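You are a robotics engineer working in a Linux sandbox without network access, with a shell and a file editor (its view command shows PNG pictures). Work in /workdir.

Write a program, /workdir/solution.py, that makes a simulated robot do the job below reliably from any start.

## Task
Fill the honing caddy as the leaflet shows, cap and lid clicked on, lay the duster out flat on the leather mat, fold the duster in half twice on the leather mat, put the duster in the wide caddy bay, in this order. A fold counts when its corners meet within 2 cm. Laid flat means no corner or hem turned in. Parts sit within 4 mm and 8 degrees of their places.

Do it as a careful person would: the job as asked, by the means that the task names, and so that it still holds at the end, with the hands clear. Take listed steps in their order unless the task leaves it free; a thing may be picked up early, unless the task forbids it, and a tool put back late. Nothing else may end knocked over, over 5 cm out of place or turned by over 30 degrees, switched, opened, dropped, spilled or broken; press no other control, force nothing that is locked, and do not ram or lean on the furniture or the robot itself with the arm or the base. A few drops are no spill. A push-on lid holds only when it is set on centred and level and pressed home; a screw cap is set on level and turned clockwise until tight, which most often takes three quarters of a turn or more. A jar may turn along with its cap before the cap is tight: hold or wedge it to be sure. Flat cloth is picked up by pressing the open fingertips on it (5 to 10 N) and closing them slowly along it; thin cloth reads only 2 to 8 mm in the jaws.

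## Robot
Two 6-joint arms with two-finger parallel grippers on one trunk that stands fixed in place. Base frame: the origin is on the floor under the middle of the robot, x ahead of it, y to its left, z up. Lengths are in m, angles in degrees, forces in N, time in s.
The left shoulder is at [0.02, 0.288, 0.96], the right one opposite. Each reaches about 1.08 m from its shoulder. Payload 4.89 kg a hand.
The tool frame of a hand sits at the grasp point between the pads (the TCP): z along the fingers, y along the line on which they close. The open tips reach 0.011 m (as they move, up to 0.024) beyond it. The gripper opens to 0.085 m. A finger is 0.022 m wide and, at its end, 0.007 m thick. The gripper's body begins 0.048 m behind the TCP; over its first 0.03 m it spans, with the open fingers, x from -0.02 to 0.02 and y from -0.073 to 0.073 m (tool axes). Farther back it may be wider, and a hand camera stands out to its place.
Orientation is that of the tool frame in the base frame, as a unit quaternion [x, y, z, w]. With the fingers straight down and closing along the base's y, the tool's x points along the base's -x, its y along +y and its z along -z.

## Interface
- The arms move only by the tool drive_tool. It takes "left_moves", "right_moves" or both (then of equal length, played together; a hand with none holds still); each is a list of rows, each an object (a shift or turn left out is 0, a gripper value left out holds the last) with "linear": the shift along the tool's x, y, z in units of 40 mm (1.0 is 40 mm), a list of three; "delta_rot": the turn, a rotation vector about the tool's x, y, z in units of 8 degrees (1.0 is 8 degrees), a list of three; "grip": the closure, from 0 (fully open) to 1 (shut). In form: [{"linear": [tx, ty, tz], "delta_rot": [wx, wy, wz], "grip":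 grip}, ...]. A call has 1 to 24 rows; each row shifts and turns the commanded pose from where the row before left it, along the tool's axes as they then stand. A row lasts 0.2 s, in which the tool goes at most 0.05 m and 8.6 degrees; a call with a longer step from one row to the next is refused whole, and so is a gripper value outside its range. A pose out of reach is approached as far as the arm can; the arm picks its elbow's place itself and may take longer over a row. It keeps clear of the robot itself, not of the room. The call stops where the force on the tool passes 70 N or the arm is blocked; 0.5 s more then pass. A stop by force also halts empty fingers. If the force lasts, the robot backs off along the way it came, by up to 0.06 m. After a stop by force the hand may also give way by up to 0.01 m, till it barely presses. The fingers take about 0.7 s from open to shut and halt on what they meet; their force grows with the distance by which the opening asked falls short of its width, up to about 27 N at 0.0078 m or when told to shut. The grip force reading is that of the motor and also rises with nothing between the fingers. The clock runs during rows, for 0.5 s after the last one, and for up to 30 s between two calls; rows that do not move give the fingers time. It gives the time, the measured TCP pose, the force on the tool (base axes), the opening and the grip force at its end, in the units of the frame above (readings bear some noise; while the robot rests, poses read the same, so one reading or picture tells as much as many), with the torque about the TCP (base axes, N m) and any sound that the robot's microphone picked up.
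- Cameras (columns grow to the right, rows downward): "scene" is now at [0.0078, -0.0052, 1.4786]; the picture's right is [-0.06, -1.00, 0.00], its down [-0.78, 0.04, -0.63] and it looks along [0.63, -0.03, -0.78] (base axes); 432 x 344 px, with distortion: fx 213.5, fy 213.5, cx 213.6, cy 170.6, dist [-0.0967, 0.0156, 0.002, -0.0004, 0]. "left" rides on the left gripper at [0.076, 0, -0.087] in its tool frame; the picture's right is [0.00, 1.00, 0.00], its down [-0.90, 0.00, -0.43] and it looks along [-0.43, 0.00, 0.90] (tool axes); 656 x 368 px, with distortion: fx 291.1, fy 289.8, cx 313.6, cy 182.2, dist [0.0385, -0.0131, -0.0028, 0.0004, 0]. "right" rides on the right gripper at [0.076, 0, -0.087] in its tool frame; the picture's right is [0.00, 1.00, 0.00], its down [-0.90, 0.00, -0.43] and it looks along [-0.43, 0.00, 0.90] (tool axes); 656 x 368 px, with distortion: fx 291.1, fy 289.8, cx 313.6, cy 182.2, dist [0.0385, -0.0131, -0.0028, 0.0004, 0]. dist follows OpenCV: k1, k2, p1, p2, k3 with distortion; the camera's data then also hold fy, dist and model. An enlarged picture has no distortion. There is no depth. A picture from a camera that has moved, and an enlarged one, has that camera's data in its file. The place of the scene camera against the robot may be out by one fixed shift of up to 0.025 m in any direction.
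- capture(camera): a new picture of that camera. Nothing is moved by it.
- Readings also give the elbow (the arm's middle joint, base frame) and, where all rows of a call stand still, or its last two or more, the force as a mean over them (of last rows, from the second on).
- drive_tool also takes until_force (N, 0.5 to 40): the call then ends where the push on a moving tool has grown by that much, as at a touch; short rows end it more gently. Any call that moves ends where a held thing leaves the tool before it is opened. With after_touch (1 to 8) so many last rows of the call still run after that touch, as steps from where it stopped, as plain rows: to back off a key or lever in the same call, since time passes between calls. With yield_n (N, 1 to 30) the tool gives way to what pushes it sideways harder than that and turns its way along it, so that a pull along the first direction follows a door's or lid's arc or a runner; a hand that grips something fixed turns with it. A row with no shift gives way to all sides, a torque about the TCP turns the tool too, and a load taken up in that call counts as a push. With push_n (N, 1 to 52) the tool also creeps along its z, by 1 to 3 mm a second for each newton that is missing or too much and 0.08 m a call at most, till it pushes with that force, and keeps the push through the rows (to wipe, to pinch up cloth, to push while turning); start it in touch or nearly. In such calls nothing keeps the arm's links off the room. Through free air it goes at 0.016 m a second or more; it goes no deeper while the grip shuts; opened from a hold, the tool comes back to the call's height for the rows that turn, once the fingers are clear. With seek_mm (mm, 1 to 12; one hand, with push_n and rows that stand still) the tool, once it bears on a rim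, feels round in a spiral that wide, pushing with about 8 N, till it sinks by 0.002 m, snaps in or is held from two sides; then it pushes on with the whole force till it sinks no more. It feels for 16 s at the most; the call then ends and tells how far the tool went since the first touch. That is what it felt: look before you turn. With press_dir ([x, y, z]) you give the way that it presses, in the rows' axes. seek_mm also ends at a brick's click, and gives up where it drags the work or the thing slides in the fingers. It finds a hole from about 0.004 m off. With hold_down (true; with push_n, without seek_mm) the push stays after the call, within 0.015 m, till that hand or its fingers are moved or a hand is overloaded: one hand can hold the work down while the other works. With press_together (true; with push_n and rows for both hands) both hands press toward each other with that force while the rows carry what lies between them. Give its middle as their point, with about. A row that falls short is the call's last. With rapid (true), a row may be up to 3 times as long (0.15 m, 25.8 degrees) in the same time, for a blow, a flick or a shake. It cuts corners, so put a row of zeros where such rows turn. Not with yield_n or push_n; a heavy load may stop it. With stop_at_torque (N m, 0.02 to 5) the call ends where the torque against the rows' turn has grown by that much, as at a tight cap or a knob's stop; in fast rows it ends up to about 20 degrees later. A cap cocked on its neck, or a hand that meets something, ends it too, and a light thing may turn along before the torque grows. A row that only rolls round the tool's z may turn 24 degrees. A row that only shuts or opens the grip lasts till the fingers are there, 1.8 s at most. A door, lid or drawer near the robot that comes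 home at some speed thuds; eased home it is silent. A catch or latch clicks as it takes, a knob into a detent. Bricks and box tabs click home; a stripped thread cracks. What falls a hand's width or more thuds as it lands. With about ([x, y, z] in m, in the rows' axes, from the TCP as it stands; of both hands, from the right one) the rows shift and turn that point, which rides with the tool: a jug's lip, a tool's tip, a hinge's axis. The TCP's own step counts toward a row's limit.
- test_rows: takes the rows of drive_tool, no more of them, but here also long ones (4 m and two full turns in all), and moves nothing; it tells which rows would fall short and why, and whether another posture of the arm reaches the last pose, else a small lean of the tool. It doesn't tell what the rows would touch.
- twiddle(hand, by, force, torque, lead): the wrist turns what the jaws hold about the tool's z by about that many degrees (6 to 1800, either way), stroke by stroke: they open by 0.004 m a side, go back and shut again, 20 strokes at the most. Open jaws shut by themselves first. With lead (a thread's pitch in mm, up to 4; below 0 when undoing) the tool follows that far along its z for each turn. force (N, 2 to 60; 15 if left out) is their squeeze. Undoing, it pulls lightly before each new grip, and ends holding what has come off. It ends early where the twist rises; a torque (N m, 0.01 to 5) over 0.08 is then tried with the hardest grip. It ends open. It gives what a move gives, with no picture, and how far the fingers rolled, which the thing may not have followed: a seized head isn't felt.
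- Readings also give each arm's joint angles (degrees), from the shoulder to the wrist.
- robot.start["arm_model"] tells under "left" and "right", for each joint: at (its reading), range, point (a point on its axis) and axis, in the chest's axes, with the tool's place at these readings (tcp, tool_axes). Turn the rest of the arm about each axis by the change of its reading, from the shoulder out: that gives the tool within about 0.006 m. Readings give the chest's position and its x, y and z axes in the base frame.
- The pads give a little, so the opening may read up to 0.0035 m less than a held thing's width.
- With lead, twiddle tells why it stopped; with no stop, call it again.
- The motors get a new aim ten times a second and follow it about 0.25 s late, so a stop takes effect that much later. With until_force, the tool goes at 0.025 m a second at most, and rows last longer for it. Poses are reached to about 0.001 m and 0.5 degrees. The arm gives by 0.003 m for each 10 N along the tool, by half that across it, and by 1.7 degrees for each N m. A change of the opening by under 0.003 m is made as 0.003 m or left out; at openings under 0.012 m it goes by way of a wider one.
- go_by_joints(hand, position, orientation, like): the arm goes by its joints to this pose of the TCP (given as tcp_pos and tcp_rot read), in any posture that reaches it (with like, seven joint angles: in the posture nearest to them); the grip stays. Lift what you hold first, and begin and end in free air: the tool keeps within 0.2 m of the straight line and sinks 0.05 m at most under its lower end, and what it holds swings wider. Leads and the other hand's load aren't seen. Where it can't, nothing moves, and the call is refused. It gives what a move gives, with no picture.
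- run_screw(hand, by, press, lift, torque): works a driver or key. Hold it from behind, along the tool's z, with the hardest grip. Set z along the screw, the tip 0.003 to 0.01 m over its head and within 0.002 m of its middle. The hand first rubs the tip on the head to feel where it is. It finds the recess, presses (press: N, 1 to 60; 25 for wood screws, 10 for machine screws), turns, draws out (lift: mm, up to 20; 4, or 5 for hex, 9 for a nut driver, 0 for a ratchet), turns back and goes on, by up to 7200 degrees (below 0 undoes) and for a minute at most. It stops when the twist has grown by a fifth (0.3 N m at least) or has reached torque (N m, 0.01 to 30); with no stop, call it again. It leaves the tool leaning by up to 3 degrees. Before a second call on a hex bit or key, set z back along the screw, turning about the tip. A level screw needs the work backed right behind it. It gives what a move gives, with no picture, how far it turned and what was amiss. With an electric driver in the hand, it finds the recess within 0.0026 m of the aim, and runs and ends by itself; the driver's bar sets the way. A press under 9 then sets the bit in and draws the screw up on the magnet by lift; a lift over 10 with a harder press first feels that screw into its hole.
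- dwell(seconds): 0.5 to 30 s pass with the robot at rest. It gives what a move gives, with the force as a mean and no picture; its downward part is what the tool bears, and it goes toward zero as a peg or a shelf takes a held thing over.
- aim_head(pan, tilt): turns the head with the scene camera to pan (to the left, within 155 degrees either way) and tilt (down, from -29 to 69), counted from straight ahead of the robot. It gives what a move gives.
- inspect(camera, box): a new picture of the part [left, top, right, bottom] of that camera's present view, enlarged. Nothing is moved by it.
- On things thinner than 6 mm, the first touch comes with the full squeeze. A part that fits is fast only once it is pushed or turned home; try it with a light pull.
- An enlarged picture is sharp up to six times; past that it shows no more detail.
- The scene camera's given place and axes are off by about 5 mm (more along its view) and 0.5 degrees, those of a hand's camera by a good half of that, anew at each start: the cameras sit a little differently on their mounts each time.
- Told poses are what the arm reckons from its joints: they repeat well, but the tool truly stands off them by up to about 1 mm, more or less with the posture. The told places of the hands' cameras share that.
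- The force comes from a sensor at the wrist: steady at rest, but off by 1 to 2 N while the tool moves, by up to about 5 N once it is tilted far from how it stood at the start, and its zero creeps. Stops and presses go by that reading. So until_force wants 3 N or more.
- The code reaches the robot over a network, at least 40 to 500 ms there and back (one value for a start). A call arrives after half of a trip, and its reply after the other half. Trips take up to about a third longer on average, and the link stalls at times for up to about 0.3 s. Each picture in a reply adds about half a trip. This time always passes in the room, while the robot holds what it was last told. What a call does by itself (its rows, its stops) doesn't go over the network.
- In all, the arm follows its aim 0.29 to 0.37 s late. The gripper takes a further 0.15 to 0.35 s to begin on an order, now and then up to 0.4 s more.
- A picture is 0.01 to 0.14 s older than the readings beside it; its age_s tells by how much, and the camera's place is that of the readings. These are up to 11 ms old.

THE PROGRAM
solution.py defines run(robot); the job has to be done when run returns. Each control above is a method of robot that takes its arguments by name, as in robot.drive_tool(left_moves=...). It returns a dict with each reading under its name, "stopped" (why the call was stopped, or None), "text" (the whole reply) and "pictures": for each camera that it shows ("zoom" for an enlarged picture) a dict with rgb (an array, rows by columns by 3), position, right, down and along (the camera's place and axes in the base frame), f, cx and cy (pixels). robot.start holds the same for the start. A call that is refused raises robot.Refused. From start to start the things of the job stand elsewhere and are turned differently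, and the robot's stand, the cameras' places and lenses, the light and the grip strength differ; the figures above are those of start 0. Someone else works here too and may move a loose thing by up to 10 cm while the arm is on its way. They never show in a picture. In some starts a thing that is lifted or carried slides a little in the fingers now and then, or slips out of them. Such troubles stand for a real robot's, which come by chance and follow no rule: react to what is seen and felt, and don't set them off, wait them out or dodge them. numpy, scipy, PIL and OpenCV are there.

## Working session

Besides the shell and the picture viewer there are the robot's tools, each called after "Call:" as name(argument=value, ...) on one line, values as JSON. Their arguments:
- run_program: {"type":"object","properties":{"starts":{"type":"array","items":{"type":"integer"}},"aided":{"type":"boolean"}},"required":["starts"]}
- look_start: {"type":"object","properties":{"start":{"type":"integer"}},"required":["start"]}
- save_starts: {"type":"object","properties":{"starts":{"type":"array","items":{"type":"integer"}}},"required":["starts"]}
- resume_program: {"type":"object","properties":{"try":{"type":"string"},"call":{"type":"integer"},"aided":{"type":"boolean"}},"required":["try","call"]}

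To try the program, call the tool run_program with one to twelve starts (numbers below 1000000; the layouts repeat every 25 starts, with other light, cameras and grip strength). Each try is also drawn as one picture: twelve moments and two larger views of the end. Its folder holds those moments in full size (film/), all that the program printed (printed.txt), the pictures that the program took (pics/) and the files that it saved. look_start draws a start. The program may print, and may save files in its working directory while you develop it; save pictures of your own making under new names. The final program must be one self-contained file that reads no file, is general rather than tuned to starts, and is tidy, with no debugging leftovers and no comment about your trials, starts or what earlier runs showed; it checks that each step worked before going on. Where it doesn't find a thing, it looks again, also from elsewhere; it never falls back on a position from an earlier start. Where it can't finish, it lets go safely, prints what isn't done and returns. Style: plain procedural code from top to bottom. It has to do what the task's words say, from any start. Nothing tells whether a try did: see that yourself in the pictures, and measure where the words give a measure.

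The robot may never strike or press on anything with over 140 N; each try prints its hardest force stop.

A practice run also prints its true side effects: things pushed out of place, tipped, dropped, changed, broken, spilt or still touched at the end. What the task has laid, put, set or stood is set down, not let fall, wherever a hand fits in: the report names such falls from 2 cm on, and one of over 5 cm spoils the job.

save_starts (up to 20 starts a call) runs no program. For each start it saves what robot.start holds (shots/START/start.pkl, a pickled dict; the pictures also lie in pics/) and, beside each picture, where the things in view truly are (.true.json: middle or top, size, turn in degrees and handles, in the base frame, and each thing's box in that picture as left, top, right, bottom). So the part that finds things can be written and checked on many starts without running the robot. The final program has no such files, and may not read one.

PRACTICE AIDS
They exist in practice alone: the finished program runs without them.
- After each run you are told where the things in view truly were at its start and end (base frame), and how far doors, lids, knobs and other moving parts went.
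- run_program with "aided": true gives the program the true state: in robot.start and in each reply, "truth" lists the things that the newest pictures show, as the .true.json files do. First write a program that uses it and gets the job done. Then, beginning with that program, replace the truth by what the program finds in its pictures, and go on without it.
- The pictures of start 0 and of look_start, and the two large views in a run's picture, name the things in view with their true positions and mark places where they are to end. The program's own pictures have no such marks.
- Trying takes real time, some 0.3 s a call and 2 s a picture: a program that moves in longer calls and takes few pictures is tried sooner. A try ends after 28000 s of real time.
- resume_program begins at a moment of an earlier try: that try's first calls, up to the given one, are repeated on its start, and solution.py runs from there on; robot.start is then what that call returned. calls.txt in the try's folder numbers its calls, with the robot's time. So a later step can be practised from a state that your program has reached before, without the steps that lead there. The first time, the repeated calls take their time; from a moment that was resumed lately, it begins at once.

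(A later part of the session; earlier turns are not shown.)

```bash
cd /workdir; cat src/d_colour.py src/e_things.py src/f_see.py
```

```text
# ---------------------------------------------------------------- colours

# Ranges of hue, depth of colour and brightness, all counted from the bench's own paint.
COLOURS = {
    "grey": (33, 100, 0.07, 0.27, -2.0, 0.25),
    "white": (-5, 52, 0.07, 0.27, -0.15, 2.0),
    "orange": (-44, -22, 0.53, 1.2, -1.1, 1.0),
    "red": (-14, 15, 0.65, 3.0, -2.0, 1.0),
    "blue": (98, 140, 0.28, 2.0, -1.5, 0.6),
    "green": (-178, -135, 0.18, 1.0, -2.0, 0.2),
    "paste": (-142, -100, 0.22, 1.0, -2.0, 0.5),
    "label": (-142, -70, 0.09, 0.35, -1.5, 1.0),
    "steel": (-12, 110, 0.065, 0.3, -2.0, 2.0),
    "yellow": (-88, -52, 0.42, 3.0, -0.9, 1.2),
    "ochre": (-88, -61, 0.42, 3.0, -3.0, -0.9),
    "wood": (-56, -31, 0.25, 1.0, -3.0, 1.0),
    "leather": (-31, -5, 0.24, 0.7, -1.6, 0.0),
}
GLARE = (25, 0.15, 1.0)
PALETTE = np.array([(0, 0, 0), (0.43, -0.19, -0.6), (0.345, -0.335, 0)])


def tints(rgb):
    levels = np.log(cv2.GaussianBlur(rgb.astype(np.float32), (0, 0), 1.0) + 4)
    return np.dstack([levels[..., 0] - levels[..., 1], levels[..., 2] - levels[..., 1], levels.mean(2)])


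def bench_paint(rgb):
    """The tint of the green bench top in a picture that also shows the mat and the caddy."""
    tint = tints(rgb).reshape(-1, 3)
    low, cell = np.array([-0.5, -0.9, 2.4]), np.array([0.015, 0.015, 0.1])
    counts = np.histogramdd((tint - low) / cell, [np.arange(size) - 0.5 for size in (90, 80, 36)])[0]
    counts = np.log(ndimage.gaussian_filter(counts, 1.0) + 0.1)
    paints = np.mgrid[-0.35:0.15:0.01, -0.35:0.15:0.01, 3.6:5.3:0.1].reshape(3, -1).T
    merit = sum(ndimage.map_coordinates(counts, ((paints + offset - low) / cell).T, order=1) for offset in PALETTE)
    paint = paints[np.argmax(merit)]
    for _ in range(3):
        paint = np.median(tint[np.all(np.abs(tint - paint) < (0.04, 0.04, 0.5), axis=1)], axis=0)
    return paint


def mask(view, colour):
    """1 where the picture has this colour, or one of these colours, and 0 elsewhere."""
    if "hues" not in view:
        tint = tints(view["rgb"]) - view["paint"].astype(np.float32)
        view["hues"] = np.dstack([np.degrees(np.arctan2(tint[..., 1], tint[..., 0])),
                                  np.hypot(tint[..., 0], tint[..., 1]), tint[..., 2]])
        view["hues"][view["rgb"].min(2) > 225] = GLARE
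    if colour not in view:
        ranges = [np.array(COLOURS[name], float) for name in colour.split()]
        view[colour] = np.any([cv2.inRange(view["hues"], r[::2].copy(), r[1::2].copy()) for r in ranges], axis=0).astype(np.float32)
    return view[colour]


def sample(image, pixels):
    flat = np.asarray(pixels, np.float32).reshape(-1, np.shape(pixels)[-2], 2)
    values = [cv2.remap(image, flat[k:k + 30000], None, cv2.INTER_LINEAR) for k in range(0, len(flat), 30000)]
    return np.concatenate(values).reshape(np.shape(pixels)[:-1] + image.shape[2:])


# ---------------------------------------------------------------- the things (sizes in mm)

def bar(x, y, low, high):
    return np.array(list(itertools.product((-x, x), (-y, y), (low, high)))) / 1000


def bevelled(x, y, high, edge=0.9):
    return np.vstack([bar(x - a, y - b, c, high - c) for a, b, c in edge * (1 - np.eye(3))])


def lathe(*rings):
    return np.array([radius * heading(angle) + z * UP for radius, z in rings for angle in range(0, 360, 8)]) / 1000


def shape(kind, pieces, solids):
    """Pieces are convex, coloured and meant for seeing; solids (half x, half y, low, high, round) for keeping clear."""
    solids = [(x / 1000, y / 1000, low / 1000, high / 1000, is_round) for x, y, low, high, is_round in solids]
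    hull = np.vstack([1000 * (lathe((x, low), (x, high)) if is_round else bar(x, y, low, high))
                      for x, y, low, high, is_round in solids])
    return {"kind": kind, "pieces": pieces, "solids": solids, "hull": hull, "round": solids[0][4],
            "height": hull[:, 2].max(), "middle": hull[:, 2].max() / 2 * UP, "span": norm(np.ptp(hull, axis=0))}


GRADES = {"coarse": "grey", "medium": "orange", "fine": "white"}
SHAPES = {
    "mat": shape("mat", [(bar(153, 153, 0, 3), "leather")], [(153, 153, 0, 3, False)]),
    "caddy": shape("caddy", [(bar(175, 105, 0, 30), "wood")], [(175, 105, 0, 30, False)]),
    **{grade + " bench stone": shape("bench stone", [(bevelled(50, 7, 42), colour)], [(50, 7, 0, 42, False)])
       for grade, colour in GRADES.items()},
    **{grade + " slip stone": shape("slip stone", [(bevelled(6.5, 6.5, 75), colour)], [(6.5, 6.5, 0, 75, False)])
       for grade, colour in GRADES.items()},
    "brush": shape("brush", [(bevelled(6.5, 6.5, 75), "green"), (lathe((6.3, 88), (7, 108)), "yellow ochre")],
                   [(6.5, 6.5, 0, 108, False)]),
    "bristles": shape("bristles", [(lathe((6.3, 88), (7, 108)), "yellow ochre")], [(6.5, 6.5, 0, 108, False)]),
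    "bottle": shape("bottle", [(lathe((22, 0), (22, 60), (7.7, 76)), "yellow ochre white"),
                               (lathe((5.2, 80), (5.2, 91), (2.2, 100)), "white")],
                    [(22, 22, 0, 62, True), (15, 15, 62, 70, True), (8, 8, 70, 80, True), (5, 5, 80, 100, True)]),
    "pot": shape("pot", [(lathe((21, 0), (22, 1), (22, 39), (19.3, 47.5)), "steel label paste"),
                         (lathe((18, 47.5)), "paste"), (lathe((22.2, 22.5), (22.2, 38.5)), "label")],
                 [(22, 22, 0, 39, True), (20.4, 20.4, 39, 47.5, True)]),
    "cap": shape("cap", [(lathe((9, 0), (9, 21), (7, 28)), "red")], [(9, 9, 0, 28, True)]),
    "lid": shape("lid", [(lathe((23.5, 0), (23.5, 11), (22, 13)), "blue")], [(23.5, 23.5, 0, 13, True)]),
}

# Where each part belongs, in the leaflet's order: what takes it, and the place of its foot there.
SEATS = {
    "coarse bench stone": ("caddy", (97.4, -24.1, 8)),
    "medium bench stone": ("caddy", (97.4, -55.1, 8)),
    "fine bench stone": ("caddy", (97.4, -86.1, 8)),
    "fine slip stone": ("caddy", (116.5, 16.9, 8)),
    "medium slip stone": ("caddy", (79.5, 16.9, 8)),
    "coarse slip stone": ("caddy", (42.5, 16.9, 8)),
    "brush": ("caddy", (153.5, 16.9, 8)),
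    "pot": ("caddy", (130.3, 70.8, 8)),
    "bottle": ("caddy", (56.8, 70.8, 8)),
    "lid": ("pot", (0, 0, 40.5)),
    "cap": ("bottle", (0, 0, 79.5)),
}
DOTS = np.array([(42.5, 34, 30), (79.5, 34, 30), (116.5, 34, 30),
                 (161.4, -24.1, 30), (161.4, -55.1, 30), (161.4, -86.1, 30)]) / 1000
CADDY_BLOCKS = np.array([((-175, -105, 0), (175, 105, 8)), ((18, -105, 0), (175, 105, 30)), ((-175, -105, 0), (-166, 105, 30)),
                         ((-175, -105, 0), (175, -95, 30)), ((-175, 95, 0), (175, 105, 30))]) / 1000
BENCH_HEIGHT = 0.74

# The workplace, from the middle of the mat: along the bench, toward the wall, up (m).
BENCH_TOP = ((-0.213, -0.363, -0.1), (1.3, 0.26, 0))
FREE_TOP = ((-0.22, -0.37, 0), (0.88, 0.25, 0))
FURNITURE = [BENCH_TOP, ((-1, 0.27, -1), (2, 0.5, 1.5)), ((-1, 0.22, 0.45), (2, 0.5, 0.58)),
             ((0.188, 0.028, -0.1), (0.62, 0.26, 0.015)),
             ((0.188, 0.04, 0), (1.3, 0.26, 0.07)), ((0.188, 0.075, 0), (1.3, 0.26, 0.14)),
             ((0.188, 0.11, 0), (1.3, 0.26, 0.21)), ((0.188, 0.145, 0), (1.3, 0.26, 0.28)),
             ((0.755, -0.245, 0), (0.815, -0.085, 0.022)), ((0.88, -0.3, 0), (1.3, 0.26, 0.35))]


def solids_of(name, T):
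    if name == "caddy":
        return [block(T, low, high) for low, high in CADDY_BLOCKS]
    return [block(T, (-x, -y, low), (x, y, high), is_round) for x, y, low, high, is_round in SHAPES[name]["solids"]]


def things_as_solids(job, ignore=()):
    return [solid for name, T in job["things"].items() if name not in ignore for solid in solids_of(name, T)]


def obstacles(job, ignore=()):
    room = [block(job["bench"], low, high) for low, high in FURNITURE]
    return stack_solids(room + things_as_solids(job, ignore) + ([] if "duster" in ignore else job["heap"]))


def within(T, box, points, spare=0.0):
    q = apply(inverse(T), points)[..., :2]
    return np.all((q > np.array(box[0][:2]) - spare) & (q < np.array(box[1][:2]) + spare), axis=-1)


def resting(name, axes, spot):
    """The pose of a thing with these axes that lies on the spot with its middle above it."""
    middle, low = axes @ SHAPES[name]["middle"], (SHAPES[name]["hull"] @ axes[2]).min()
    return pose(np.array(spot) - [middle[0], middle[1], low], axes)


def ways_to_lie(name):
    """The ways a thing can lie on a level top, the usual one first."""
    upright, over, side, end = np.eye(3), turn([1, 0, 0], 180), turn([1, 0, 0], 90), turn([0, 1, 0], 90)
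    return {"bench stone": [upright, side, end], "slip stone": [side, upright], "brush": [side, upright],
            "bottle": [upright, side], "pot": [upright, side], "cap": [upright, side],
            }.get(SHAPES[name]["kind"], [upright])


# ---------------------------------------------------------------- finding things in pictures

LYING = [0.01, 0.01, 0, 0, 0, 8]


def clear_area(view):
    """1 where the hand's own fingers don't cover the picture."""
    if "clear" not in view:
        view["clear"] = np.pad(np.ones(np.array(view["rgb"].shape[:2]) - 8, np.float32), 4)
        if view["camera"] != "scene":
            T, opening = view["hands"][view["camera"]]
            half, tip = opening / 2, tip_reach(opening)
            finger = np.array([(x, half + y, tip - z) for z, wide, out in ((0, 0.011, 0.007), (0.012, 0.009, 0.013), (0.06, 0.012, 0.016))
                               for x in (-wide, wide) for y in (0, out)])
            for side in (1, -1):
                ring = cv2.convexHull(project(view, apply(T, finger * [1, side, 1])).astype(np.int32))
                cv2.fillConvexPoly(view["clear"], ring, 0)
                cv2.polylines(view["clear"], [ring], True, 0, int(0.02 * view["f"]))
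    return view["clear"]


def pixel_size(view, points):
    return ((points - view["pose"][:3, 3]) @ view["pose"][:3, 2]) / view["f"]


def in_sight(view, points, solids):
    toward = unit(view["pose"][:3, 3] - points)
    along = points[:, None] + np.arange(0.002, 0.13, 0.007)[:, None] * toward[:, None]
    hidden = (distances(solids, along.reshape(-1, 3)).reshape(len(points), -1) < -0.0008).any(1)
    return ~hidden & (sample(clear_area(view), project(view, points)) > 0.99)


def outline(view, corners, count):
    """Points along the silhouette of a convex body, and the way out of it in the picture."""
    pixels = project(view, corners)
    ring = cv2.convexHull(pixels.astype(np.float32), returnPoints=False)[:, 0]
    ring = np.append(ring, ring[0])
    sides = np.diff(pixels[ring], axis=0)
    marks = np.concatenate([[0], np.cumsum(norm(sides) + 1e-6)])
    at = np.interp((np.arange(count) + 0.5) / count * marks[-1], marks, np.arange(len(ring)))
    k = at.astype(int)
    return corners[ring[k]] + (at % 1)[:, None] * np.diff(corners[ring], axis=0)[k], unit(sides[k, ::-1] * [1, -1])


def find_edges(view, pixels, normals, colour, reach):
    """How many pixels along each normal the colour ends, and how clear that edge is (0 to 1)."""
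    offsets = np.arange(-int(reach) - 7, int(reach) + 8)
    lines = np.array([(pixels + side * normals[:, ::-1] * [1, -1])[:, None] + offsets[:, None] * normals[:, None]
                      for side in (-1.5, 0, 1.5)])
    inside = sample(mask(view, colour), lines).mean(0)
    change = ndimage.correlate1d(inside, np.array([1, 1, 1, 0.5, 0, -0.5, -1, -1, -1]) / 3.5, axis=1, mode="nearest")
    change *= ndimage.minimum_filter1d(sample(clear_area(view), lines[1]), 5, axis=1)
    slope = norm(ndimage.gaussian_filter1d(sample(view["rgb"], lines).mean(0), 1.0, axis=1, order=1))
    found = offsets[np.argmax(change * (1 - 0.4 * (offsets / offsets[-1]) ** 2), axis=1)].astype(float)
    for width in (3.5, 2.5):
        weights = slope ** 4 * np.clip(width - np.abs(offsets - found[:, None]), 0, 1) + 1e-12
        found = weights @ offsets / weights.sum(1)
    return found, (change.max(1) > 0.5) * np.clip(weights.max(1) ** 0.25 / 6, 0, 1)


def nudged(T, middle, axes, twist):
    spin = Rotation.from_rotvec(axes @ np.radians(twist[3:])).as_matrix()
    return pose(middle + axes @ twist[:3] + spin @ (T[:3, 3] - middle), spin @ T[:3, :3])


def settle(misses, slack, start=0.0):
    """The twist within its slack that best zeroes misses(twist), which gives misses and their weights."""
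    slack, twist = np.array(slack, float), np.zeros(len(slack)) + start
    free = np.flatnonzero(slack)
    first, weights = misses(twist)
    slopes = np.array([(misses(twist + 0.01 * slack * np.eye(len(slack))[k])[0] - first) * 100 for k in free]).T
    step = np.zeros(len(free))
    for scale in np.geomspace(max(2.0, np.abs(first[weights > 0]).max(initial=0)), 2.0, 6):
        trust = weights / (1 + ((first + slopes @ step) / scale) ** 2)
        step = np.linalg.solve(slopes.T * trust @ slopes + np.eye(len(free)),
                               -slopes.T * trust @ first - twist[free] / slack[free])
    twist[free] += step * slack[free]
    return twist


def fit(job, views, name, T, slack, reach, axes=np.eye(3)):
    """Moves a thing till its outline lies on the edges in the pictures.

    Gives the pose, the share of its visible outline that matches, and how much outline was visible."""
    others, first, twist = things_as_solids(job, [name]), T, np.zeros(6)
    middle = apply(T, SHAPES[name]["middle"])
    for share in (1, 0.5, 0.2, 0):
        solids, marks = stack_solids(others + solids_of(name, T)), []
        for view, (corners, colour) in itertools.product(views, SHAPES[name]["pieces"]):
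            size = pixel_size(view, apply(T, corners.mean(0)))
            if size * view["f"] < 0.04:
                continue
            points, normals = outline(view, apply(T, corners), 64 if corners is SHAPES[name]["pieces"][0][0] else 32)
            seen = in_sight(view, points, solids)
            if seen.sum() > 3:
                points, normals, pixels = points[seen], normals[seen], project(view, points[seen])
                found, clear = find_edges(view, pixels, normals, colour, max(share * reach, 0.002) / size)
                lit = np.where(points[:, 2] < BENCH_HEIGHT + 0.005, 0.4, 1.0)
                blur = max(0.5, 0.003 * max(0.1, SHAPES[name]["span"]) / size)
                marks.append((view, points, normals, pixels + found[:, None] * normals, clear * lit, blur, lit))
        if not marks:
            return T, 0.0, 0.0
        back = inverse(T)

        def misses(twist):
            move = nudged(first, middle, axes, twist) @ back
            return (np.concatenate([((project(view, apply(move, points)) - edges) * normals).sum(1) / blur
                                    for view, points, normals, edges, _, blur, _ in marks]),
                    np.concatenate([mark[4] for mark in marks]))

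        twist = settle(misses, slack, twist)
        T = nudged(first, middle, axes, twist)
    left, weights = misses(twist)
    match = np.average((np.abs(left) < 4) & (weights > 0), weights=np.concatenate([mark[6] for mark in marks]))
    return T, float(match), len(left) / 64


def guesses(job, view, name, axes, level):
    """Poses at which the thing's silhouette would cover a patch of its colour, each with a score."""
    corners, colour = SHAPES[name]["pieces"][0]
    seen = mask(view, colour) * clear_area(view)
    patches, count = ndimage.label(cv2.medianBlur(seen, 5) > 0)
    lying = resting(name, axes, level * UP)
    key, margin = apply(lying, corners.mean(0)), max(0.003, 0.035 * SHAPES[name]["span"])
    yaws = [0] if SHAPES[name]["round"] and abs(axes[2, 2]) > 0.9 else range(0, 360, 10)
    seen = cv2.GaussianBlur(seen, (0, 0), 1.5)
    found = []
    for label in np.flatnonzero(np.bincount(patches.ravel())[1:] > 25) + 1:
        patch = np.argwhere(patches == label)[:, ::-1]
        spot = on_level(view, patch.mean(0), key[2])
        size = pixel_size(view, spot)
        if len(patch) * size ** 2 < (0.13 * SHAPES[name]["span"]) ** 2:
            continue
        patch = patch[np.all(patch % max(1, int(np.sqrt(len(patch) / 250))) == 0, axis=1)]
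        if "bench" in job:
            patch = patch[within(job["bench"], FREE_TOP, on_level(view, patch, key[2]))]
        for yaw in yaws if len(patch) else ():
            T = pose(spot, turn(UP, yaw)) @ shifted(lying, -key)
            points, normals = outline(view, apply(T, corners), 40)
            ring = patch[:, None] + project(view, points) - project(view, spot)
            scores = (sample(seen, ring - margin / size * normals) - 0.7 * sample(seen, ring + margin / size * normals)).mean(1)
            found.append((scores.max(), shifted(T, on_level(view, patch[scores.argmax()], key[2]) - spot)))
    return found


def overlaps(job, name, T, depth):
    if name in ("mat", "caddy"):
        return False
    middle, hull = SHAPES[name]["middle"], SHAPES[name]["hull"]
    filling = np.vstack([middle + share * (hull - middle) for share in (0, 0.35, 0.7, 1)])
    return distances(obstacles(job, [name, "duster"]), apply(T, filling)).min() < -depth


def search(job, views, name, ways=None, levels=None, hunch=None):
    """The pose of a thing that may be anywhere in these pictures, or None."""
    levels = levels or [job["bench"][2, 3] if "bench" in job else BENCH_HEIGHT]
    found = [guess for view in views for axes in ways or ways_to_lie(name)[:1] for level in levels
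             for guess in guesses(job, view, name, axes, level)] + ([] if hunch is None else [(1, hunch)])
    tried, best, best_merit = [], None, 0.1
    for score, T in sorted(found, key=lambda guess: -guess[0]):
        if score < 0.35 or len(tried) == 8:
            break
        if any(norm(T[:3, 3] - other_T[:3, 3]) < 0.025 and norm(turn_between(T, other_T)) < 35 for other_T in tried):
            continue
        if overlaps(job, name, T, 0.008):
            continue
        tried.append(T)
        T, match, seen = fit(job, views, name, T, [0.02, 0.02, 0, 0, 0, 15], 0.005 + 0.06 * SHAPES[name]["span"])
        merit = (match - 0.5) * np.sqrt(seen)
        if merit > best_merit and not overlaps(job, name, T, 0.003):
            best, best_merit = T, merit
    return best


def find_dots(job, view, caddy, reach):
    """The caddy's coloured dots that show in the picture: their numbers and their pixels."""
    places = apply(caddy, DOTS)
    steps = np.arange(-reach - 0.007, reach + 0.0071, 0.0004)
    grid = np.stack([*np.meshgrid(steps, steps), np.zeros((len(steps),) * 2)], -1)
    radii = norm(np.stack(np.meshgrid(*[np.arange(-17, 18) * 0.4] * 2), -1))
    disc, ring = (radii < 3.3) / (radii < 3.3).sum(), (abs(radii - 6.3) < 0.6) / (abs(radii - 6.3) < 0.6).sum()
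    numbers, pixels = [], []
    for k in np.flatnonzero(in_sight(view, places, stack_solids(things_as_solids(job, ["caddy"]) + solids_of("caddy", caddy)))):
        patch = project(view, places[k] + grid)
        colour = list(GRADES.values())[k % 3]
        dot = sample(mask(view, "orange") if colour == "orange" else 1 - mask(view, "wood yellow orange"), patch)
        clear = sample(clear_area(view), patch)
        scores = cv2.filter2D(dot * clear, -1, disc) - cv2.filter2D(np.maximum(dot, 1 - clear), -1, ring)
        scores[norm(grid) > reach] = 0
        if scores.max() < 0.8:
            continue
        centre = places[k] + grid[np.unravel_index(scores.argmax(), scores.shape)]
        rim = np.array([heading(angle) for angle in range(0, 360, 15)])
        spokes = np.arange(0.002, 0.0071, 0.0002)
        for _ in range(3):
            colours = sample(view["rgb"], project(view, centre + rim[:, None] * spokes[:, None]))
            slope = norm(ndimage.gaussian_filter1d(colours, 2.0, axis=1, order=1, mode="nearest")) ** 3 + 1e-9
            centre = centre + 2 * np.mean(rim * (slope @ spokes / slope.sum(1))[:, None], axis=0)
        numbers.append(int(k))
        pixels.append(project(view, centre))
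    return numbers, np.reshape(pixels, (-1, 2))


def caddy_by_dots(job, view, caddy, slack, reach):
    """The caddy's pose refined by its dots, and how many of them were seen."""
    numbers, pixels = find_dots(job, view, caddy, reach)
    if not numbers:
        return caddy, 0
    middle, blur = apply(caddy, DOTS.mean(0)), max(0.3, 0.00015 / pixel_size(view, apply(caddy, DOTS[numbers[0]])))

    def misses(twist):
        seen = project(view, apply(nudged(caddy, middle, np.eye(3), twist), DOTS[numbers]))
        return (seen - pixels).ravel() / blur, np.ones(pixels.size)

    twist = settle(misses, slack)
    return nudged(caddy, middle, np.eye(3), twist), int((norm(misses(twist)[0].reshape(-1, 2)) < 5).sum())


def finger_mark(views, side):
    """Where the bright band on an open finger seems to end, in the tool frame."""
    y, z = np.meshgrid(np.arange(-0.012, 0.012, 0.0001), np.arange(-0.022, 0.016, 0.0001))
    grid = (FINGER_MARK + np.dstack([0 * y, y, z])) * [1, side, 1]
    patch = np.mean([sample(view["rgb"], project(dict(view, pose=view["told"]), apply(view["hands"]["right"][0], grid)))
                     for view in views], axis=(0, 3))
    across = ndimage.gaussian_filter1d(patch[:60].mean(0), 4, order=1)
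    edge = 15 + np.argmax(across[15:-53] - across[68:])
    band, pad = patch[:, edge + 8:edge + 30].mean(1), patch[:, edge - 15:edge - 6].mean(1)
    return grid[np.argmin(ndimage.gaussian_filter1d(band - pad, 6, order=1)), edge + 26]


def calibrate(job, wide_views, near_views):
    """How the camera truly sits on the hand, from the fingers and the caddy's dots; also the caddy's pose."""
    caddy = job["things"]["caddy"]
    sightings = [(view, *find_dots(job, view, caddy, 0.013)) for view in wide_views + near_views]
    sightings = [sighting for sighting in sightings if len(sighting[1]) > 3]
    lens = {"pose": CAMERA_MOUNT, "f": 300.0, "centre": 0}
    fingers = project(lens, [finger_mark(wide_views, side) for side in (1, -1)])

    def misses(twist):
        error = nudged(np.eye(4), 0, np.eye(3), twist[:6])
        dots = apply(nudged(caddy, caddy[:3, 3], np.eye(3), twist[6:12]), DOTS)
        found = [project(dict(lens, pose=CAMERA_MOUNT @ error), [FINGER_MARK, FINGER_MARK * [1, -1, 1]]) - fingers]
        for (view, numbers, pixels), play in zip(sightings, twist[12:].reshape(-1, 6)):
            eye = view["told"] @ error @ nudged(np.eye(4), 0, np.eye(3), play)
            found.append(project(dict(view, pose=eye), dots[numbers]) - pixels)
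        return np.vstack(found).ravel() / 0.25, np.ones(np.vstack(found).size)

    slack = [0.003] * 3 + [0.3] * 3 + [0.01, 0.01, 0.003, 0, 0, 2] + ([0.0003] * 3 + [0.03] * 3) * len(sightings)
    twist = settle(misses, slack)
    return nudged(np.eye(4), 0, np.eye(3), twist[:6]), nudged(caddy, caddy[:3, 3], np.eye(3), twist[6:12])
```

```bash
cd /workdir; cat src/g_survey.py src/h_plan.py src/z_run.py; cat dev/hook.py; cat tools/build.sh
```

```text
# ---------------------------------------------------------------- looking round

REST = {"left": pose((0.33, 0.36, 1.03), tool_axes(-UP, (-1, 0, 0))),
        "right": pose((0.45, -0.6, 1.05), tool_axes(-UP, (-1, 0, 0)))}


def set_bench(job, mat, toward):
    """The mat lies square on the bench, which runs from it toward this bearing."""
    job["things"]["mat"] = job["bench"] = pose(mat[:3, 3], turn(UP, toward + wrap(bearing(mat[:, 0]) - toward, 90)))


def find_bench(job):
    """Finds the mat with the head's camera, and the side of it on which the caddy stands."""
    drive(job, {hand: [T] for hand, T in REST.items()})
    pan, tilt = job["now"]["head pan, tilt"]
    beside = np.array([(u, v, 0.02) for u in np.arange(0.18, 0.6, 0.01) for v in np.arange(-0.3, 0.05, 0.01)])
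    for aside, down in ((0, 0), (20, 0), (-20, 0), (0, -15)):
        if aside or down:
            note(job, job["robot"].aim_head(pan=pan + aside, tilt=tilt + down))
        view = look(job, "scene")
        job["head"] = view["told"]
        mat = search(job, [view], "mat")
        if mat is not None:
            sides = [mat @ pose(axes=turn(UP, angle)) for angle in (0, 90, 180, 270)]
            wood = [sample(mask(view, "wood"), project(view, apply(side, beside))).mean() for side in sides]
            if max(wood) > 0.25:
                set_bench(job, mat, bearing(sides[np.argmax(wood)][:, 0]))
                return True
    return False


def survey(job, places=(0, 0.22, 0.45, 0.68), slant=0.2):
    """Pictures of the bench top from above."""
    heap, bench = job["heap"], job["bench"]
    drive(job, {"right": [shifted(tcp(job, "right"), max(0.0, bench[2, 3] + 0.15 - tcp(job, "right")[2, 3]) * UP)]})
    job["heap"] = [block(bench, FREE_TOP[0], np.array(FREE_TOP[1]) + 0.11 * UP)]
    views = [go_and_look(job, "right", apply(bench, box_corners((u, -0.18, 0.02), (0.24, 0.22, 0.02))), 0.49,
                         slant * bench[:3, 1] - UP) for u in places]
    job["heap"] = heap
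    return [view for view in views if view]


def move_caddy(job, caddy):
    """Notes a new pose of the caddy, and of all that sits in it."""
    move = caddy @ inverse(job["things"].setdefault("caddy", caddy))
    job["things"].update({name: move @ job["things"][name] for name in job["seated"]}, caddy=caddy)


def find_caddy(job, views):
    caddy = search(job, views, "caddy", hunch=job["things"].get("caddy"))
    if caddy is None:
        return False
    caddy, count = max((caddy_by_dots(job, view, caddy @ pose(axes=turn(UP, end)), [0.01, 0.01, 0, 0, 0, 2], 0.011)
                        for view in views for end in (0, 180)), key=lambda found: found[1])
    found = count >= (2 if job["seated"] else 3)
    if found:
        move_caddy(job, caddy)
    return found


def cloth_patch(view):
    """The largest patch of the duster's colour in the picture."""
    yellow = cv2.morphologyEx(mask(view, "yellow ochre"), cv2.MORPH_OPEN, np.ones((3, 3)))
    patches, count = ndimage.label(cv2.morphologyEx(yellow, cv2.MORPH_CLOSE, np.ones((5, 5))))
    return ndimage.binary_fill_holes(patches == 1 + np.argmax(np.bincount(patches.ravel(), minlength=2)[1:]))


def note_heap(job, view):
    """Notes the room that the duster takes, strip by strip."""
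    pixels = np.argwhere(cloth_patch(view))[::3, ::-1]
    points = apply(inverse(job["bench"]), on_level(view, pixels, job["bench"][2, 3] + 0.012))
    job["cloth near"] = points
    strips = [points[points[:, 1] // 0.03 == k] for k in np.unique(points[:, 1] // 0.03)]
    job["heap"] = [block(job["bench"], [*strip.min(0)[:2], 0], [*strip.max(0)[:2], 0.05]) for strip in strips]


def find_parts(job, views, fallen=()):
    """Looks for every part that isn't seated yet; those that may have fallen also in other ways and places."""
    loose = [name for name in SEATS if name not in job["seated"]]
    for name in loose:
        T, match, seen = fit(job, views, name, job["things"][name], LYING, 0.005) if name in job["things"] else (None, 0, 1)
        if match > 0.8:
            job["things"][name] = T
        elif seen > 0.5:
            job["things"].pop(name, None)
    level = job["bench"][2, 3]
    for name in loose:
        if name not in job["things"]:
            T = None if name in fallen else search(job, views, name)
            if T is None:
                T = search(job, views, name, ways_to_lie(name), [level, level + 0.008, level + 0.03])
            if T is not None:
                job["things"][name] = T


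def get_to_know(job):
    """Finds the bench, the caddy and the parts, and how the right hand's camera sits."""
    if not find_bench(job):
        return False
    along, back = job["bench"][:3, 0], job["bench"][:3, 1]
    for slant in (0.2, 0.35, 0.05):
        views = survey(job, slant=slant)
        if not find_caddy(job, views):
            continue
        dots = apply(job["things"]["caddy"], box_corners(DOTS.mean(0) + [-0.02, -0.015, 0], (0.075, 0.075, 0)))
        near = [go_and_look(job, "right", dots, 0.27, sight - UP, side)
                for sight, side in ((0.6 * back, -back), (0.6 * along, -along), (-0.1 * back, back - 0.3 * along))]
        error, caddy = calibrate(job, views, [view for view in near if view])
        job["mount error"]["right"], job["things"]["caddy"] = error, caddy
        views = [dict(view, pose=view["told"] @ error) for view in views]
        rough = shifted(job["bench"], (caddy[2, 3] - job["bench"][2, 3]) * UP)
        rough = fit(job, views, "mat", rough, [0.03, 0.03, 0, 0, 0, 3], 0.05)[0]
        mat = search(job, views, "mat", levels=[caddy[2, 3]], hunch=rough)
        if mat is not None:
            set_bench(job, mat, bearing(along))
            note_heap(job, views[0])
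            find_parts(job, views)
            if all(name in job["things"] for name in SEATS):
                return True
    return bool(job["heap"])


# ---------------------------------------------------------------- choosing grasps

TAKING_ROOM, LEAVING_ROOM, HOVER = 0.012, 0.005, 0.038


@functools.lru_cache(maxsize=None)
def grasps(name):
    """Ways to hold a part: the tool's pose in the part's frame, the width held and how awkward it is."""
    kind, found = SHAPES[name]["kind"], []

    def add(width, x, z, tilt, cost, frame=np.eye(4)):
        for roll in (0, 180):
            axes = turn([0, 1, 0], tilt) @ tool_axes(-UP, heading(roll))
            found.append((frame @ pose([x, 0, z], axes) @ pose((0.011 - tip_reach(width)) * UP), width, cost))

    for tilt in (0, 12, 22, 30, 37, 45, 52, 60, 70, 80, 90, 105, 120, 135):
        corner = 0.011 * np.abs(heading(tilt)).sum()
        if kind == "bench stone" and tilt <= 60:
            for x in (0, 0.018, -0.018, 0.034):
                add(0.014, x, 0.0245 + corner, tilt, tilt / 30 + 50 * abs(x))
            if tilt == 45:
                add(0.042, 0.034, corner - 0.005, tilt, 5, pose(0.021 * UP, turn([1, 0, 0], 90)))
        elif kind in ("slip stone", "brush"):
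            for z in (0.061, 0.048) if tilt < 90 else (0.04,):
                add(0.013, corner - 0.0045 if tilt > 25 else 0, z, tilt, abs(tilt - 45) / 20 + 60 * (0.061 - z) if tilt < 90 else tilt / 45)
        elif SHAPES[name]["round"] and tilt <= 70:
            width = 2 * SHAPES[name]["solids"][0][0]
            add(width, 0, {"bottle": 0.037, "pot": 0.0245, "cap": 0.004, "lid": 0.002}[kind] + corner, tilt, tilt / 20)
            if kind == "cap" and tilt == 45:
                add(width, corner - 0.007, 0.014, tilt, 5)
    return sorted(found, key=lambda grasp: grasp[2])


@functools.lru_cache(maxsize=None)
def symmetries(name):
    kind, middle = SHAPES[name]["kind"], SHAPES[name]["middle"]
    step = 5 if SHAPES[name]["round"] else 180 if kind == "bench stone" else 90
    return [pose(middle, turn(UP, spin) @ turn([1, 0, 0], flip)) @ pose(-middle)
            for flip in ((0, 180) if "stone" in kind else (0,)) for spin in range(0, 360, step)]


def posture_cost(T, opening, solids, heap, limit=np.inf):
    """How ill the right arm stands with the tool at T; infinite where it can't get there from above."""
    joints = solve_arm("right", T)
    if joints is None or T[2, 2] > -0.15:
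        return np.inf
    cost = max(0, 45 - joints[2]) / 12 + abs(joints[5]) / 200
    if cost >= limit or solve_arm("right", shifted(T, 0.06 * UP)) is None:
        return np.inf
    balls = arm_balls("right", joints, opening)
    room = distances(solids, balls[:, :3]) - 1.1 * balls[:, 3]
    if room.min() < 0.0008:
        return np.inf
    if heap is not None:
        cost += 200 * max(0.0, 0.015 - distance_to(heap, balls))
    return cost + 0.012 / (room[balls[:, 3] > 0].min() + 0.002)


def best_hold(job, name, T, grasp, spare, twist=0):
    """The cost of the easiest of the like ways to have this grasp on a part at T, and the part's pose for it.

    With a twist, the closing fingers turn the part by that much where it stands."""
    solids, heap = obstacles(job, [name, "duster"]), stack_solids(job["heap"]) if job["heap"] else None
    least, best = np.inf, T
    for S in symmetries(name):
        turned = T @ S
        if twist:
            turned = nudged(turned, apply(turned @ grasp[0], 0.013 * UP), np.eye(3), np.array([0, 0, 0, 0, 0, twist]))
            if overlaps(job, name, turned, 0.001):
                continue
        cost = posture_cost(turned @ grasp[0], grasp[1] + spare, solids, heap, least)
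        if cost < least:
            least, best = cost, turned
    return least, best


def takings(job, name, T, room=TAKING_ROOM):
    """The grasps with which a part can be taken where it lies: cost, grasp, the part's pose and the opening."""
    for twists in ((0,), (20, -20), (35, -35))[:3 if SHAPES[name]["kind"] == "bench stone" else 1]:
        found = []
        for grasp, twist in itertools.product(grasps(name), twists):
            if grasp[2] < min([option[0] for option in found], default=np.inf) + 2.5:
                spare = room + 0.0006 * abs(twist)
                cost, held = best_hold(job, name, T, grasp, spare, twist)
                found.append((cost + grasp[2], grasp, held, grasp[1] + spare))
        if min(option[0] for option in found) < 7:
            break
    return sorted([option for option in found if option[0] < np.inf], key=lambda option: option[0])


def plan_carry(job, name, options, end):
    """The easiest of these ways to take a part that also sets it down at the end pose, or None."""
    best = None
    for taking, grasp, first, opening in options:
        if best is None or taking + 0.5 < best["cost"]:
            leaving, last = best_hold(job, name, end, grasp, LEAVING_ROOM)
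            if taking + leaving < (best["cost"] if best else np.inf):
                best = {"cost": taking + leaving, "grasp": grasp[0], "width": grasp[1], "opening": opening, "from": first, "to": last}
    return best


def free_spots(job, name):
    """Roomy places on the bare bench or the mat, the handiest first."""
    grid = apply(job["bench"], [(u, v, 0) for u in np.arange(-0.1, 0.7, 0.02) for v in np.arange(-0.3, 0.09, 0.02)])
    high = distances(obstacles(job, [name]), grid + 0.06 * UP)
    low = distances(stack_solids(things_as_solids(job, [name, "mat"]) + job["heap"]), grid + 0.005 * UP)
    inset = 0.153 - np.abs(apply(inverse(job["things"]["mat"]), grid)[:, :2]).max(1)
    reach = norm((grid - ARM_BASE)[:, :2])
    costs = norm(grid - job["things"][name][:3, 3]) + 1.5 * reach + 8 * np.maximum(0.085 - low, 0)
    fit_for_it = (high > 0.05) & (low > 0.055) & (np.abs(inset) > 0.05) & (reach < 0.92)
    chosen = []
    for spot in (grid + 0.003 * UP * (inset > 0)[:, None])[fit_for_it][np.argsort(costs[fit_for_it])]:
        if all(norm(spot - other_spot) > 0.07 for other_spot in chosen):
            chosen.append(spot)
    return chosen[:4]


def seat_of(job, name):
    holder, place = SEATS[name]
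    return job["things"][holder] @ pose(np.array(place) / 1000)


def plan_aside(job, name):
    """A carry that sets a part down as it stands, on a free spot within easy reach."""
    options, axes = takings(job, name, job["things"][name]), job["things"][name][:3, :3]
    plans = (plan_carry(job, name, options, resting(name, axes, spot)) for spot in free_spots(job, name))
    return next(filter(None, plans), None)


def plan_step(job, name):
    """The next carry of a part, and whether it ends in the seat; if not, it ends where a new grasp will do."""
    options, seat = takings(job, name, job["things"][name]), seat_of(job, name)
    direct = plan_carry(job, name, options, seat)
    if not options or (direct and direct["cost"] < 11):
        return direct, True
    for spot, axes in itertools.product(free_spots(job, name), ways_to_lie(name)):
        detours = []
        for yaw in [0] if SHAPES[name]["round"] and axes[2, 2] > 0.9 else range(0, 360, 30):
            halfway = resting(name, turn(UP, yaw) @ axes, spot)
            first = plan_carry(job, name, options, halfway)
            second = first and plan_carry(job, name, takings(job, name, halfway), seat)
            if second and (direct is None or second["cost"] < direct["cost"] - 3):
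                detours.append((0.3 * first["cost"] + second["cost"], first))
        if detours:
            return min(detours, key=lambda detour: detour[0])[1], False
    return direct, True


# ---------------------------------------------------------------- the job

def new_job(robot):
    return {"robot": robot, "now": robot.start, "things": {}, "seated": [], "heap": [], "paint": {}, "heard": [],
            "pulls": [], "lays": [], "open side": BACK, "chance": np.random.default_rng(0),
            "mount error": {camera: np.eye(4) for camera in ("left", "right", "scene")}}


def run(robot):
    job = new_job(robot)
    if not get_to_know(job):
        print("Not done: anything, as the caddy and the mat weren't found.")
        return
    done = tend_duster(job) if fill_caddy(job) else 0
    rest_hands(job, 2 * [*HANDS])
    undone = [name + " in its place" for name in SEATS if name not in job["seated"]] + ["duster " + stage[0] for stage in STAGES[done:]]
    print("Not done: " + ", ".join(undone) + "." if undone else "Done.")


# ---- development hooks
import pickle, time, sys, traceback
np.set_printoptions(suppress=True, precision=1, linewidth=200)
_t0 = time.time(); _depth = [0]; _R = []
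def log(*a):
    with open('log.txt', 'a') as f: print('#%d' % (_R[0].n if _R else 0), ' ' * _depth[0] + ' '.join(str(x) for x in a), file=f)
def mm(v): return (np.array(v) * 1000).round(1)
class Spy:
    def __init__(self, robot):
        self.r = robot; self.start = robot.start; self.Refused = robot.Refused; self.truth = {}; self.n = 0; self.see(robot.start); _R[:] = [self]
        if len(self.start.get('pictures') or {}) < 3:
            self.start = dict(robot.dwell(seconds=0.5)); self.start['pictures'] = {c: robot.capture(camera=c)['pictures'][c] for c in ('scene', 'left', 'right')}
    def see(self, reply):
        for t in reply.get('truth') or []: self.truth[t['name']] = t
    def __getattr__(self, name):
        def call(**k):
            self.n += 1
            r = getattr(self.r, name)(**k); self.see(r)
            extra = [l for l in r['text'].split('\n') if l and not l.startswith(('time', 'left_', 'right_', 'chest', 'head', 'left joints', 'right joints', 'taken')) and 'times; it has' not in l]
            extra = ' | '.join(extra).replace("the force on the tool changed by as much as was asked; the commanded pose now lies on the row's line, as far along as the tool got", 'touch').replace('; the commanded pose is now the measured one', '')[:250]
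            if name != 'inspect':
                hs = [h for h in ('left', 'right') if h + '_moves' in k]
                log('.', r.get('time'), {a: b for a, b in k.items() if 'moves' not in a and b}, *['%s%d %s F%s g%.1f/%.1f' % (h[0], len(k[h + '_moves']), mm(r[h + '_tcp_pos']), np.array(r[h + '_contact_force']), 1000 * r[h + '_finger_gap'], r[h + '_grasp_force']) for h in hs], ('!! ' + extra) if extra else '')
            return r
        return call
_look = look
def look(job, camera, points=None, margin=1.1):
    v = _look(job, camera, points, margin)
    r = job['robot']; v['n'] = r.n
    with open('views.pkl', 'ab') as f:
        pickle.dump(dict({k: x for k, x in v.items() if k in ('camera', 'f', 'centre', 'told', 'pose', 'hands', 'n', 'paint')}, truth=dict(r.truth), by=[sys._getframe(k).f_code.co_name for k in (1, 2)],
                         job={k: (dict(x) if isinstance(x, dict) else x) for k, x in job.items() if k not in ('robot', 'now', 'heard')}, now={k: x for k, x in job['now'].items() if k not in ('pictures', 'truth', 'arm_model')}), f)
    return v
def traced(name, show=None):
    if name not in globals(): return
    f = globals()[name]
    def g(*a, **k):
        if show is None: log('>', name, *[x for x in a if isinstance(x, str)])
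        _depth[0] += 1; t = time.process_time()
        try: r = f(*a, **k)
        finally: _depth[0] -= 1
        try: log('<', name, show(r, *a, **k) if show else (r if isinstance(r, (bool, np.bool_, str, type(None))) else 'ok'), '(%.0fs cpu)' % (time.process_time() - t) if time.process_time() - t > 2 else '')
        except Exception as e: log('< show failed', name, repr(e))
        return r
    globals()[name] = g
def _tl(T): j = solve_arm('right', T, 0); return '%d/b%d/r%d' % (np.degrees(np.arccos(-T[2, 2].clip(-1, 1))) + .5, j[2], j[5])
def _d(A, B): return '%s %s' % (mm(B[:3, 3] - A[:3, 3]), A[:3, :3] @ turn_between(A, B))
for _n in ('seat_part', 'take', 'insert', 'press_on', 'set_down', 'swing_caddy', 'fetch_early', 'survey', 'find_bench', 'get_to_know', 'find_caddy', 'put_aside', 'check_seat', 'check_caddy', 'lay_out', 'fold', 'stow', 'spread'): traced(_n)
traced('plan_step', lambda r, *a: r[0] and '%s cost %.1f %s -> %s' % (r[1], r[0]['cost'], _tl(r[0]['from'] @ r[0]['grasp']), _tl(r[0]['to'] @ r[0]['grasp'])))
_NAMES = {'brush': 'brass wire brush', 'bottle': 'honing oil bottle', 'pot': 'polishing paste pot', 'cap': 'nozzle cap', 'lid': 'paste pot lid', 'caddy': 'honing caddy', 'mat': 'leather mat'}
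def _off(job, name, T):
    t = job['robot'].truth.get(_NAMES.get(name, name))
    return 'TRUE off %s tilt %s' % (mm(t['centre'] - apply(T, SHAPES[name]['middle'])), t['tilt']) if t else ''
traced('held_as_seen', lambda r, job, view, name, held: _d(held, r) + _off(job, name, tcp(job, 'right') @ held))
_has = held_as_seen
def held_as_seen(job, view, name, held):
    with open('held.pkl', 'ab') as f: pickle.dump((view['n'], name, held), f)
    return _has(job, view, name, held)
traced('caddy_by_dots', lambda r, job, view, c, *a: '%d dots %s' % (r[1], _d(c @ pose(DOTS.mean(0)), r[0] @ pose(DOTS.mean(0)))))
traced('calibrate', lambda r, *a: '%s z %.1f' % (_d(np.eye(4), r[0]), r[1][2, 3] * 1000))
traced('find_parts', lambda r, job, *a: 'missing %s' % [n for n in SEATS if n not in job['things']])
_fit = fit
def fit(job, views, name, T, *a, **k):
    r = _fit(job, views, name, T, *a, **k); by = sys._getframe(1).f_code.co_name
    if by not in ('search', 'find_parts'): log('fit', by, name, _d(T, r[0]), 'match %.2f seen %.2f' % r[1:])
    return r
_travel = travel
def travel(*a, **k):
    r = _travel(*a, **k)
    if not r: log('!! travel failed', a[1], mm(a[2][:3, 3]))
    return r
_run = run
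def run(robot):
    robot = Spy(robot)
    try: (globals().get('experiment') or _run)(robot)
    except Exception: print(traceback.format_exc()[-700:]); log(traceback.format_exc())
    print('calls', robot.n, 'real', round(time.time() - _t0), 'cpu', round(time.process_time()))
#!/bin/bash
# build.sh [dev files...] ; no args = clean
cd /workdir; cat src/*.py "$@" > solution.py; python -c "
import ast;exec(compile(open('solution.py').read(),'s','exec'),{})"; python tools/names.py
```

```bash
cd /workdir; ls runs | tail -14; ls runs/065_start304; sed -n 120,200p runs/065_start304/calls.txt | cut -c1-160; ls runs/065_start304/pics | grep zoom.png | tr '\n' ' '; cat tools/zs.py
```

```text
064_start223
064_start227
065_start300
065_start301
065_start303
065_start304
065_start306
065_start307
065_start308
065_start311
065_start313
065_start314
065_start316
065_start321
calls.txt
film
film.png
pics
printed.txt
solution.py
120 205.5 s drive_tool
121 206.9 s drive_tool
122 207.1 s inspect
123 208.2 s drive_tool
124 210.1 s drive_tool
125 211.3 s drive_tool
126 212.9 s drive_tool
127 214.1 s drive_tool
128 215.6 s drive_tool
129 216.8 s drive_tool
130 218.5 s drive_tool
131 219.7 s drive_tool
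132 221.3 s drive_tool
133 222.5 s drive_tool
134 225.8 s drive_tool
135 226.8 s drive_tool
136 228.4 s drive_tool
137 230.2 s drive_tool
138 230.3 s inspect
139 237.1 s drive_tool
140 237.3 s inspect
141 238.5 s drive_tool
142 241.5 s drive_tool
143 243.3 s drive_tool
144 244.9 s drive_tool
145 250.0 s drive_tool
146 253.1 s drive_tool
147 254.1 s drive_tool
148 255.7 s drive_tool
149 257.5 s drive_tool
150 257.6 s inspect
151 259.9 s drive_tool
152 260.1 s inspect
153 261.3 s drive_tool
154 264.3 s drive_tool
155 265.9 s drive_tool
156 267.5 s drive_tool
157 272.8 s drive_tool
158 272.9 s inspect
159 274.1 s drive_tool
160 275.9 s drive_tool
161 277.1 s drive_tool
162 280.6 s drive_tool
163 281.6 s drive_tool
164 283.0 s drive_tool
165 285.0 s drive_tool
166 285.2 s inspect
167 289.4 s drive_tool
168 289.6 s inspect
169 290.7 s drive_tool
170 293.7 s drive_tool
171 296.0 s drive_tool
172 297.6 s drive_tool
173 299.4 s drive_tool
174 300.4 s drive_tool
175 302.4 s drive_tool
176 304.2 s drive_tool
177 305.2 s drive_tool
178 307.6 s drive_tool
179 307.8 s inspect
180 309.7 s drive_tool
181 309.8 s inspect
182 311.7 s drive_tool
183 311.9 s inspect
184 313.8 s drive_tool
185 313.9 s inspect
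186 319.5 s drive_tool
187 322.4 s drive_tool
188 322.5 s inspect
189 324.4 s drive_tool
190 324.6 s inspect
191 326.5 s drive_tool
192 326.7 s inspect
193 328.6 s drive_tool
194 328.7 s inspect
195 334.1 s drive_tool
196 337.2 s drive_tool
197 337.3 s inspect
198 339.2 s drive_tool
199 339.4 s inspect
200 341.3 s drive_tool
002_zoom.png 006_zoom.png 008_zoom.png 010_zoom.png 013_zoom.png 015_zoom.png 018_zoom.png 020_zoom.png 023_zoom.png 030_zoom.png 040_zoom.png 043_zoom.png 050_zoom.png 059_zoom.png 062_zoom.png 069_zoom.png 079_zoom.png 082_zoom.png 094_zoom.png 097_zoom.png 106_zoom.png 122_zoom.png 124_zoom.png 131_zoom.png 138_zoom.png 141_zoom.png 149_zoom.png 167_zoom.png 169_zoom.png 181_zoom.png 183_zoom.png 190_zoom.png 198_zoom.png 201_zoom.png 213_zoom.png 215_zoom.png 217_zoom.png 219_zoom.png 223_zoom.png 225_zoom.png 227_zoom.png 229_zoom.png 232_zoom.png 234_zoom.png 237_zoom.png 239_zoom.png 242_zoom.png 244_zoom.png 246_zoom.png 249_zoom.png 252_zoom.png 254_zoom.png 256_zoom.png 258_zoom.png 262_zoom.png 264_zoom.png 266_zoom.png 268_zoom.png import sys,glob,cv2,numpy as np
# zs.py cols h RUN_startS first last [...]: the program's own zoom pictures, by index
cols,h=int(sys.argv[1]),int(sys.argv[2]); ims=[]; a=sys.argv[3:]; w=int(h*1.5)
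for d,i,k in zip(a[::3],a[1::3],a[2::3]):
    F=sorted(glob.glob('/workdir/runs/%s/pics/*zoom.png'%d),key=lambda f:int(f.split('/')[-1].split('_')[0]))
    for f in F[int(i):int(k) or None]:
        im=cv2.imread(f); s=min(w/im.shape[1],h/im.shape[0]); im=cv2.resize(im,None,fx=s,fy=s,interpolation=cv2.INTER_AREA)[:h,:w]; t=np.zeros((h,w,3),np.uint8); t[:im.shape[0],:im.shape[1]]=im
        cv2.putText(t,d[-3:]+' '+f.split('/')[-1][:-9],(2,12),0,.45,(0,0,255),1); ims.append(t)
while len(ims)%cols: ims.append(0*ims[0])
cv2.imwrite('/workdir/pics/m1.png',np.vstack([np.hstack(ims[k:k+cols]) for k in range(0,len(ims),cols)]))
```

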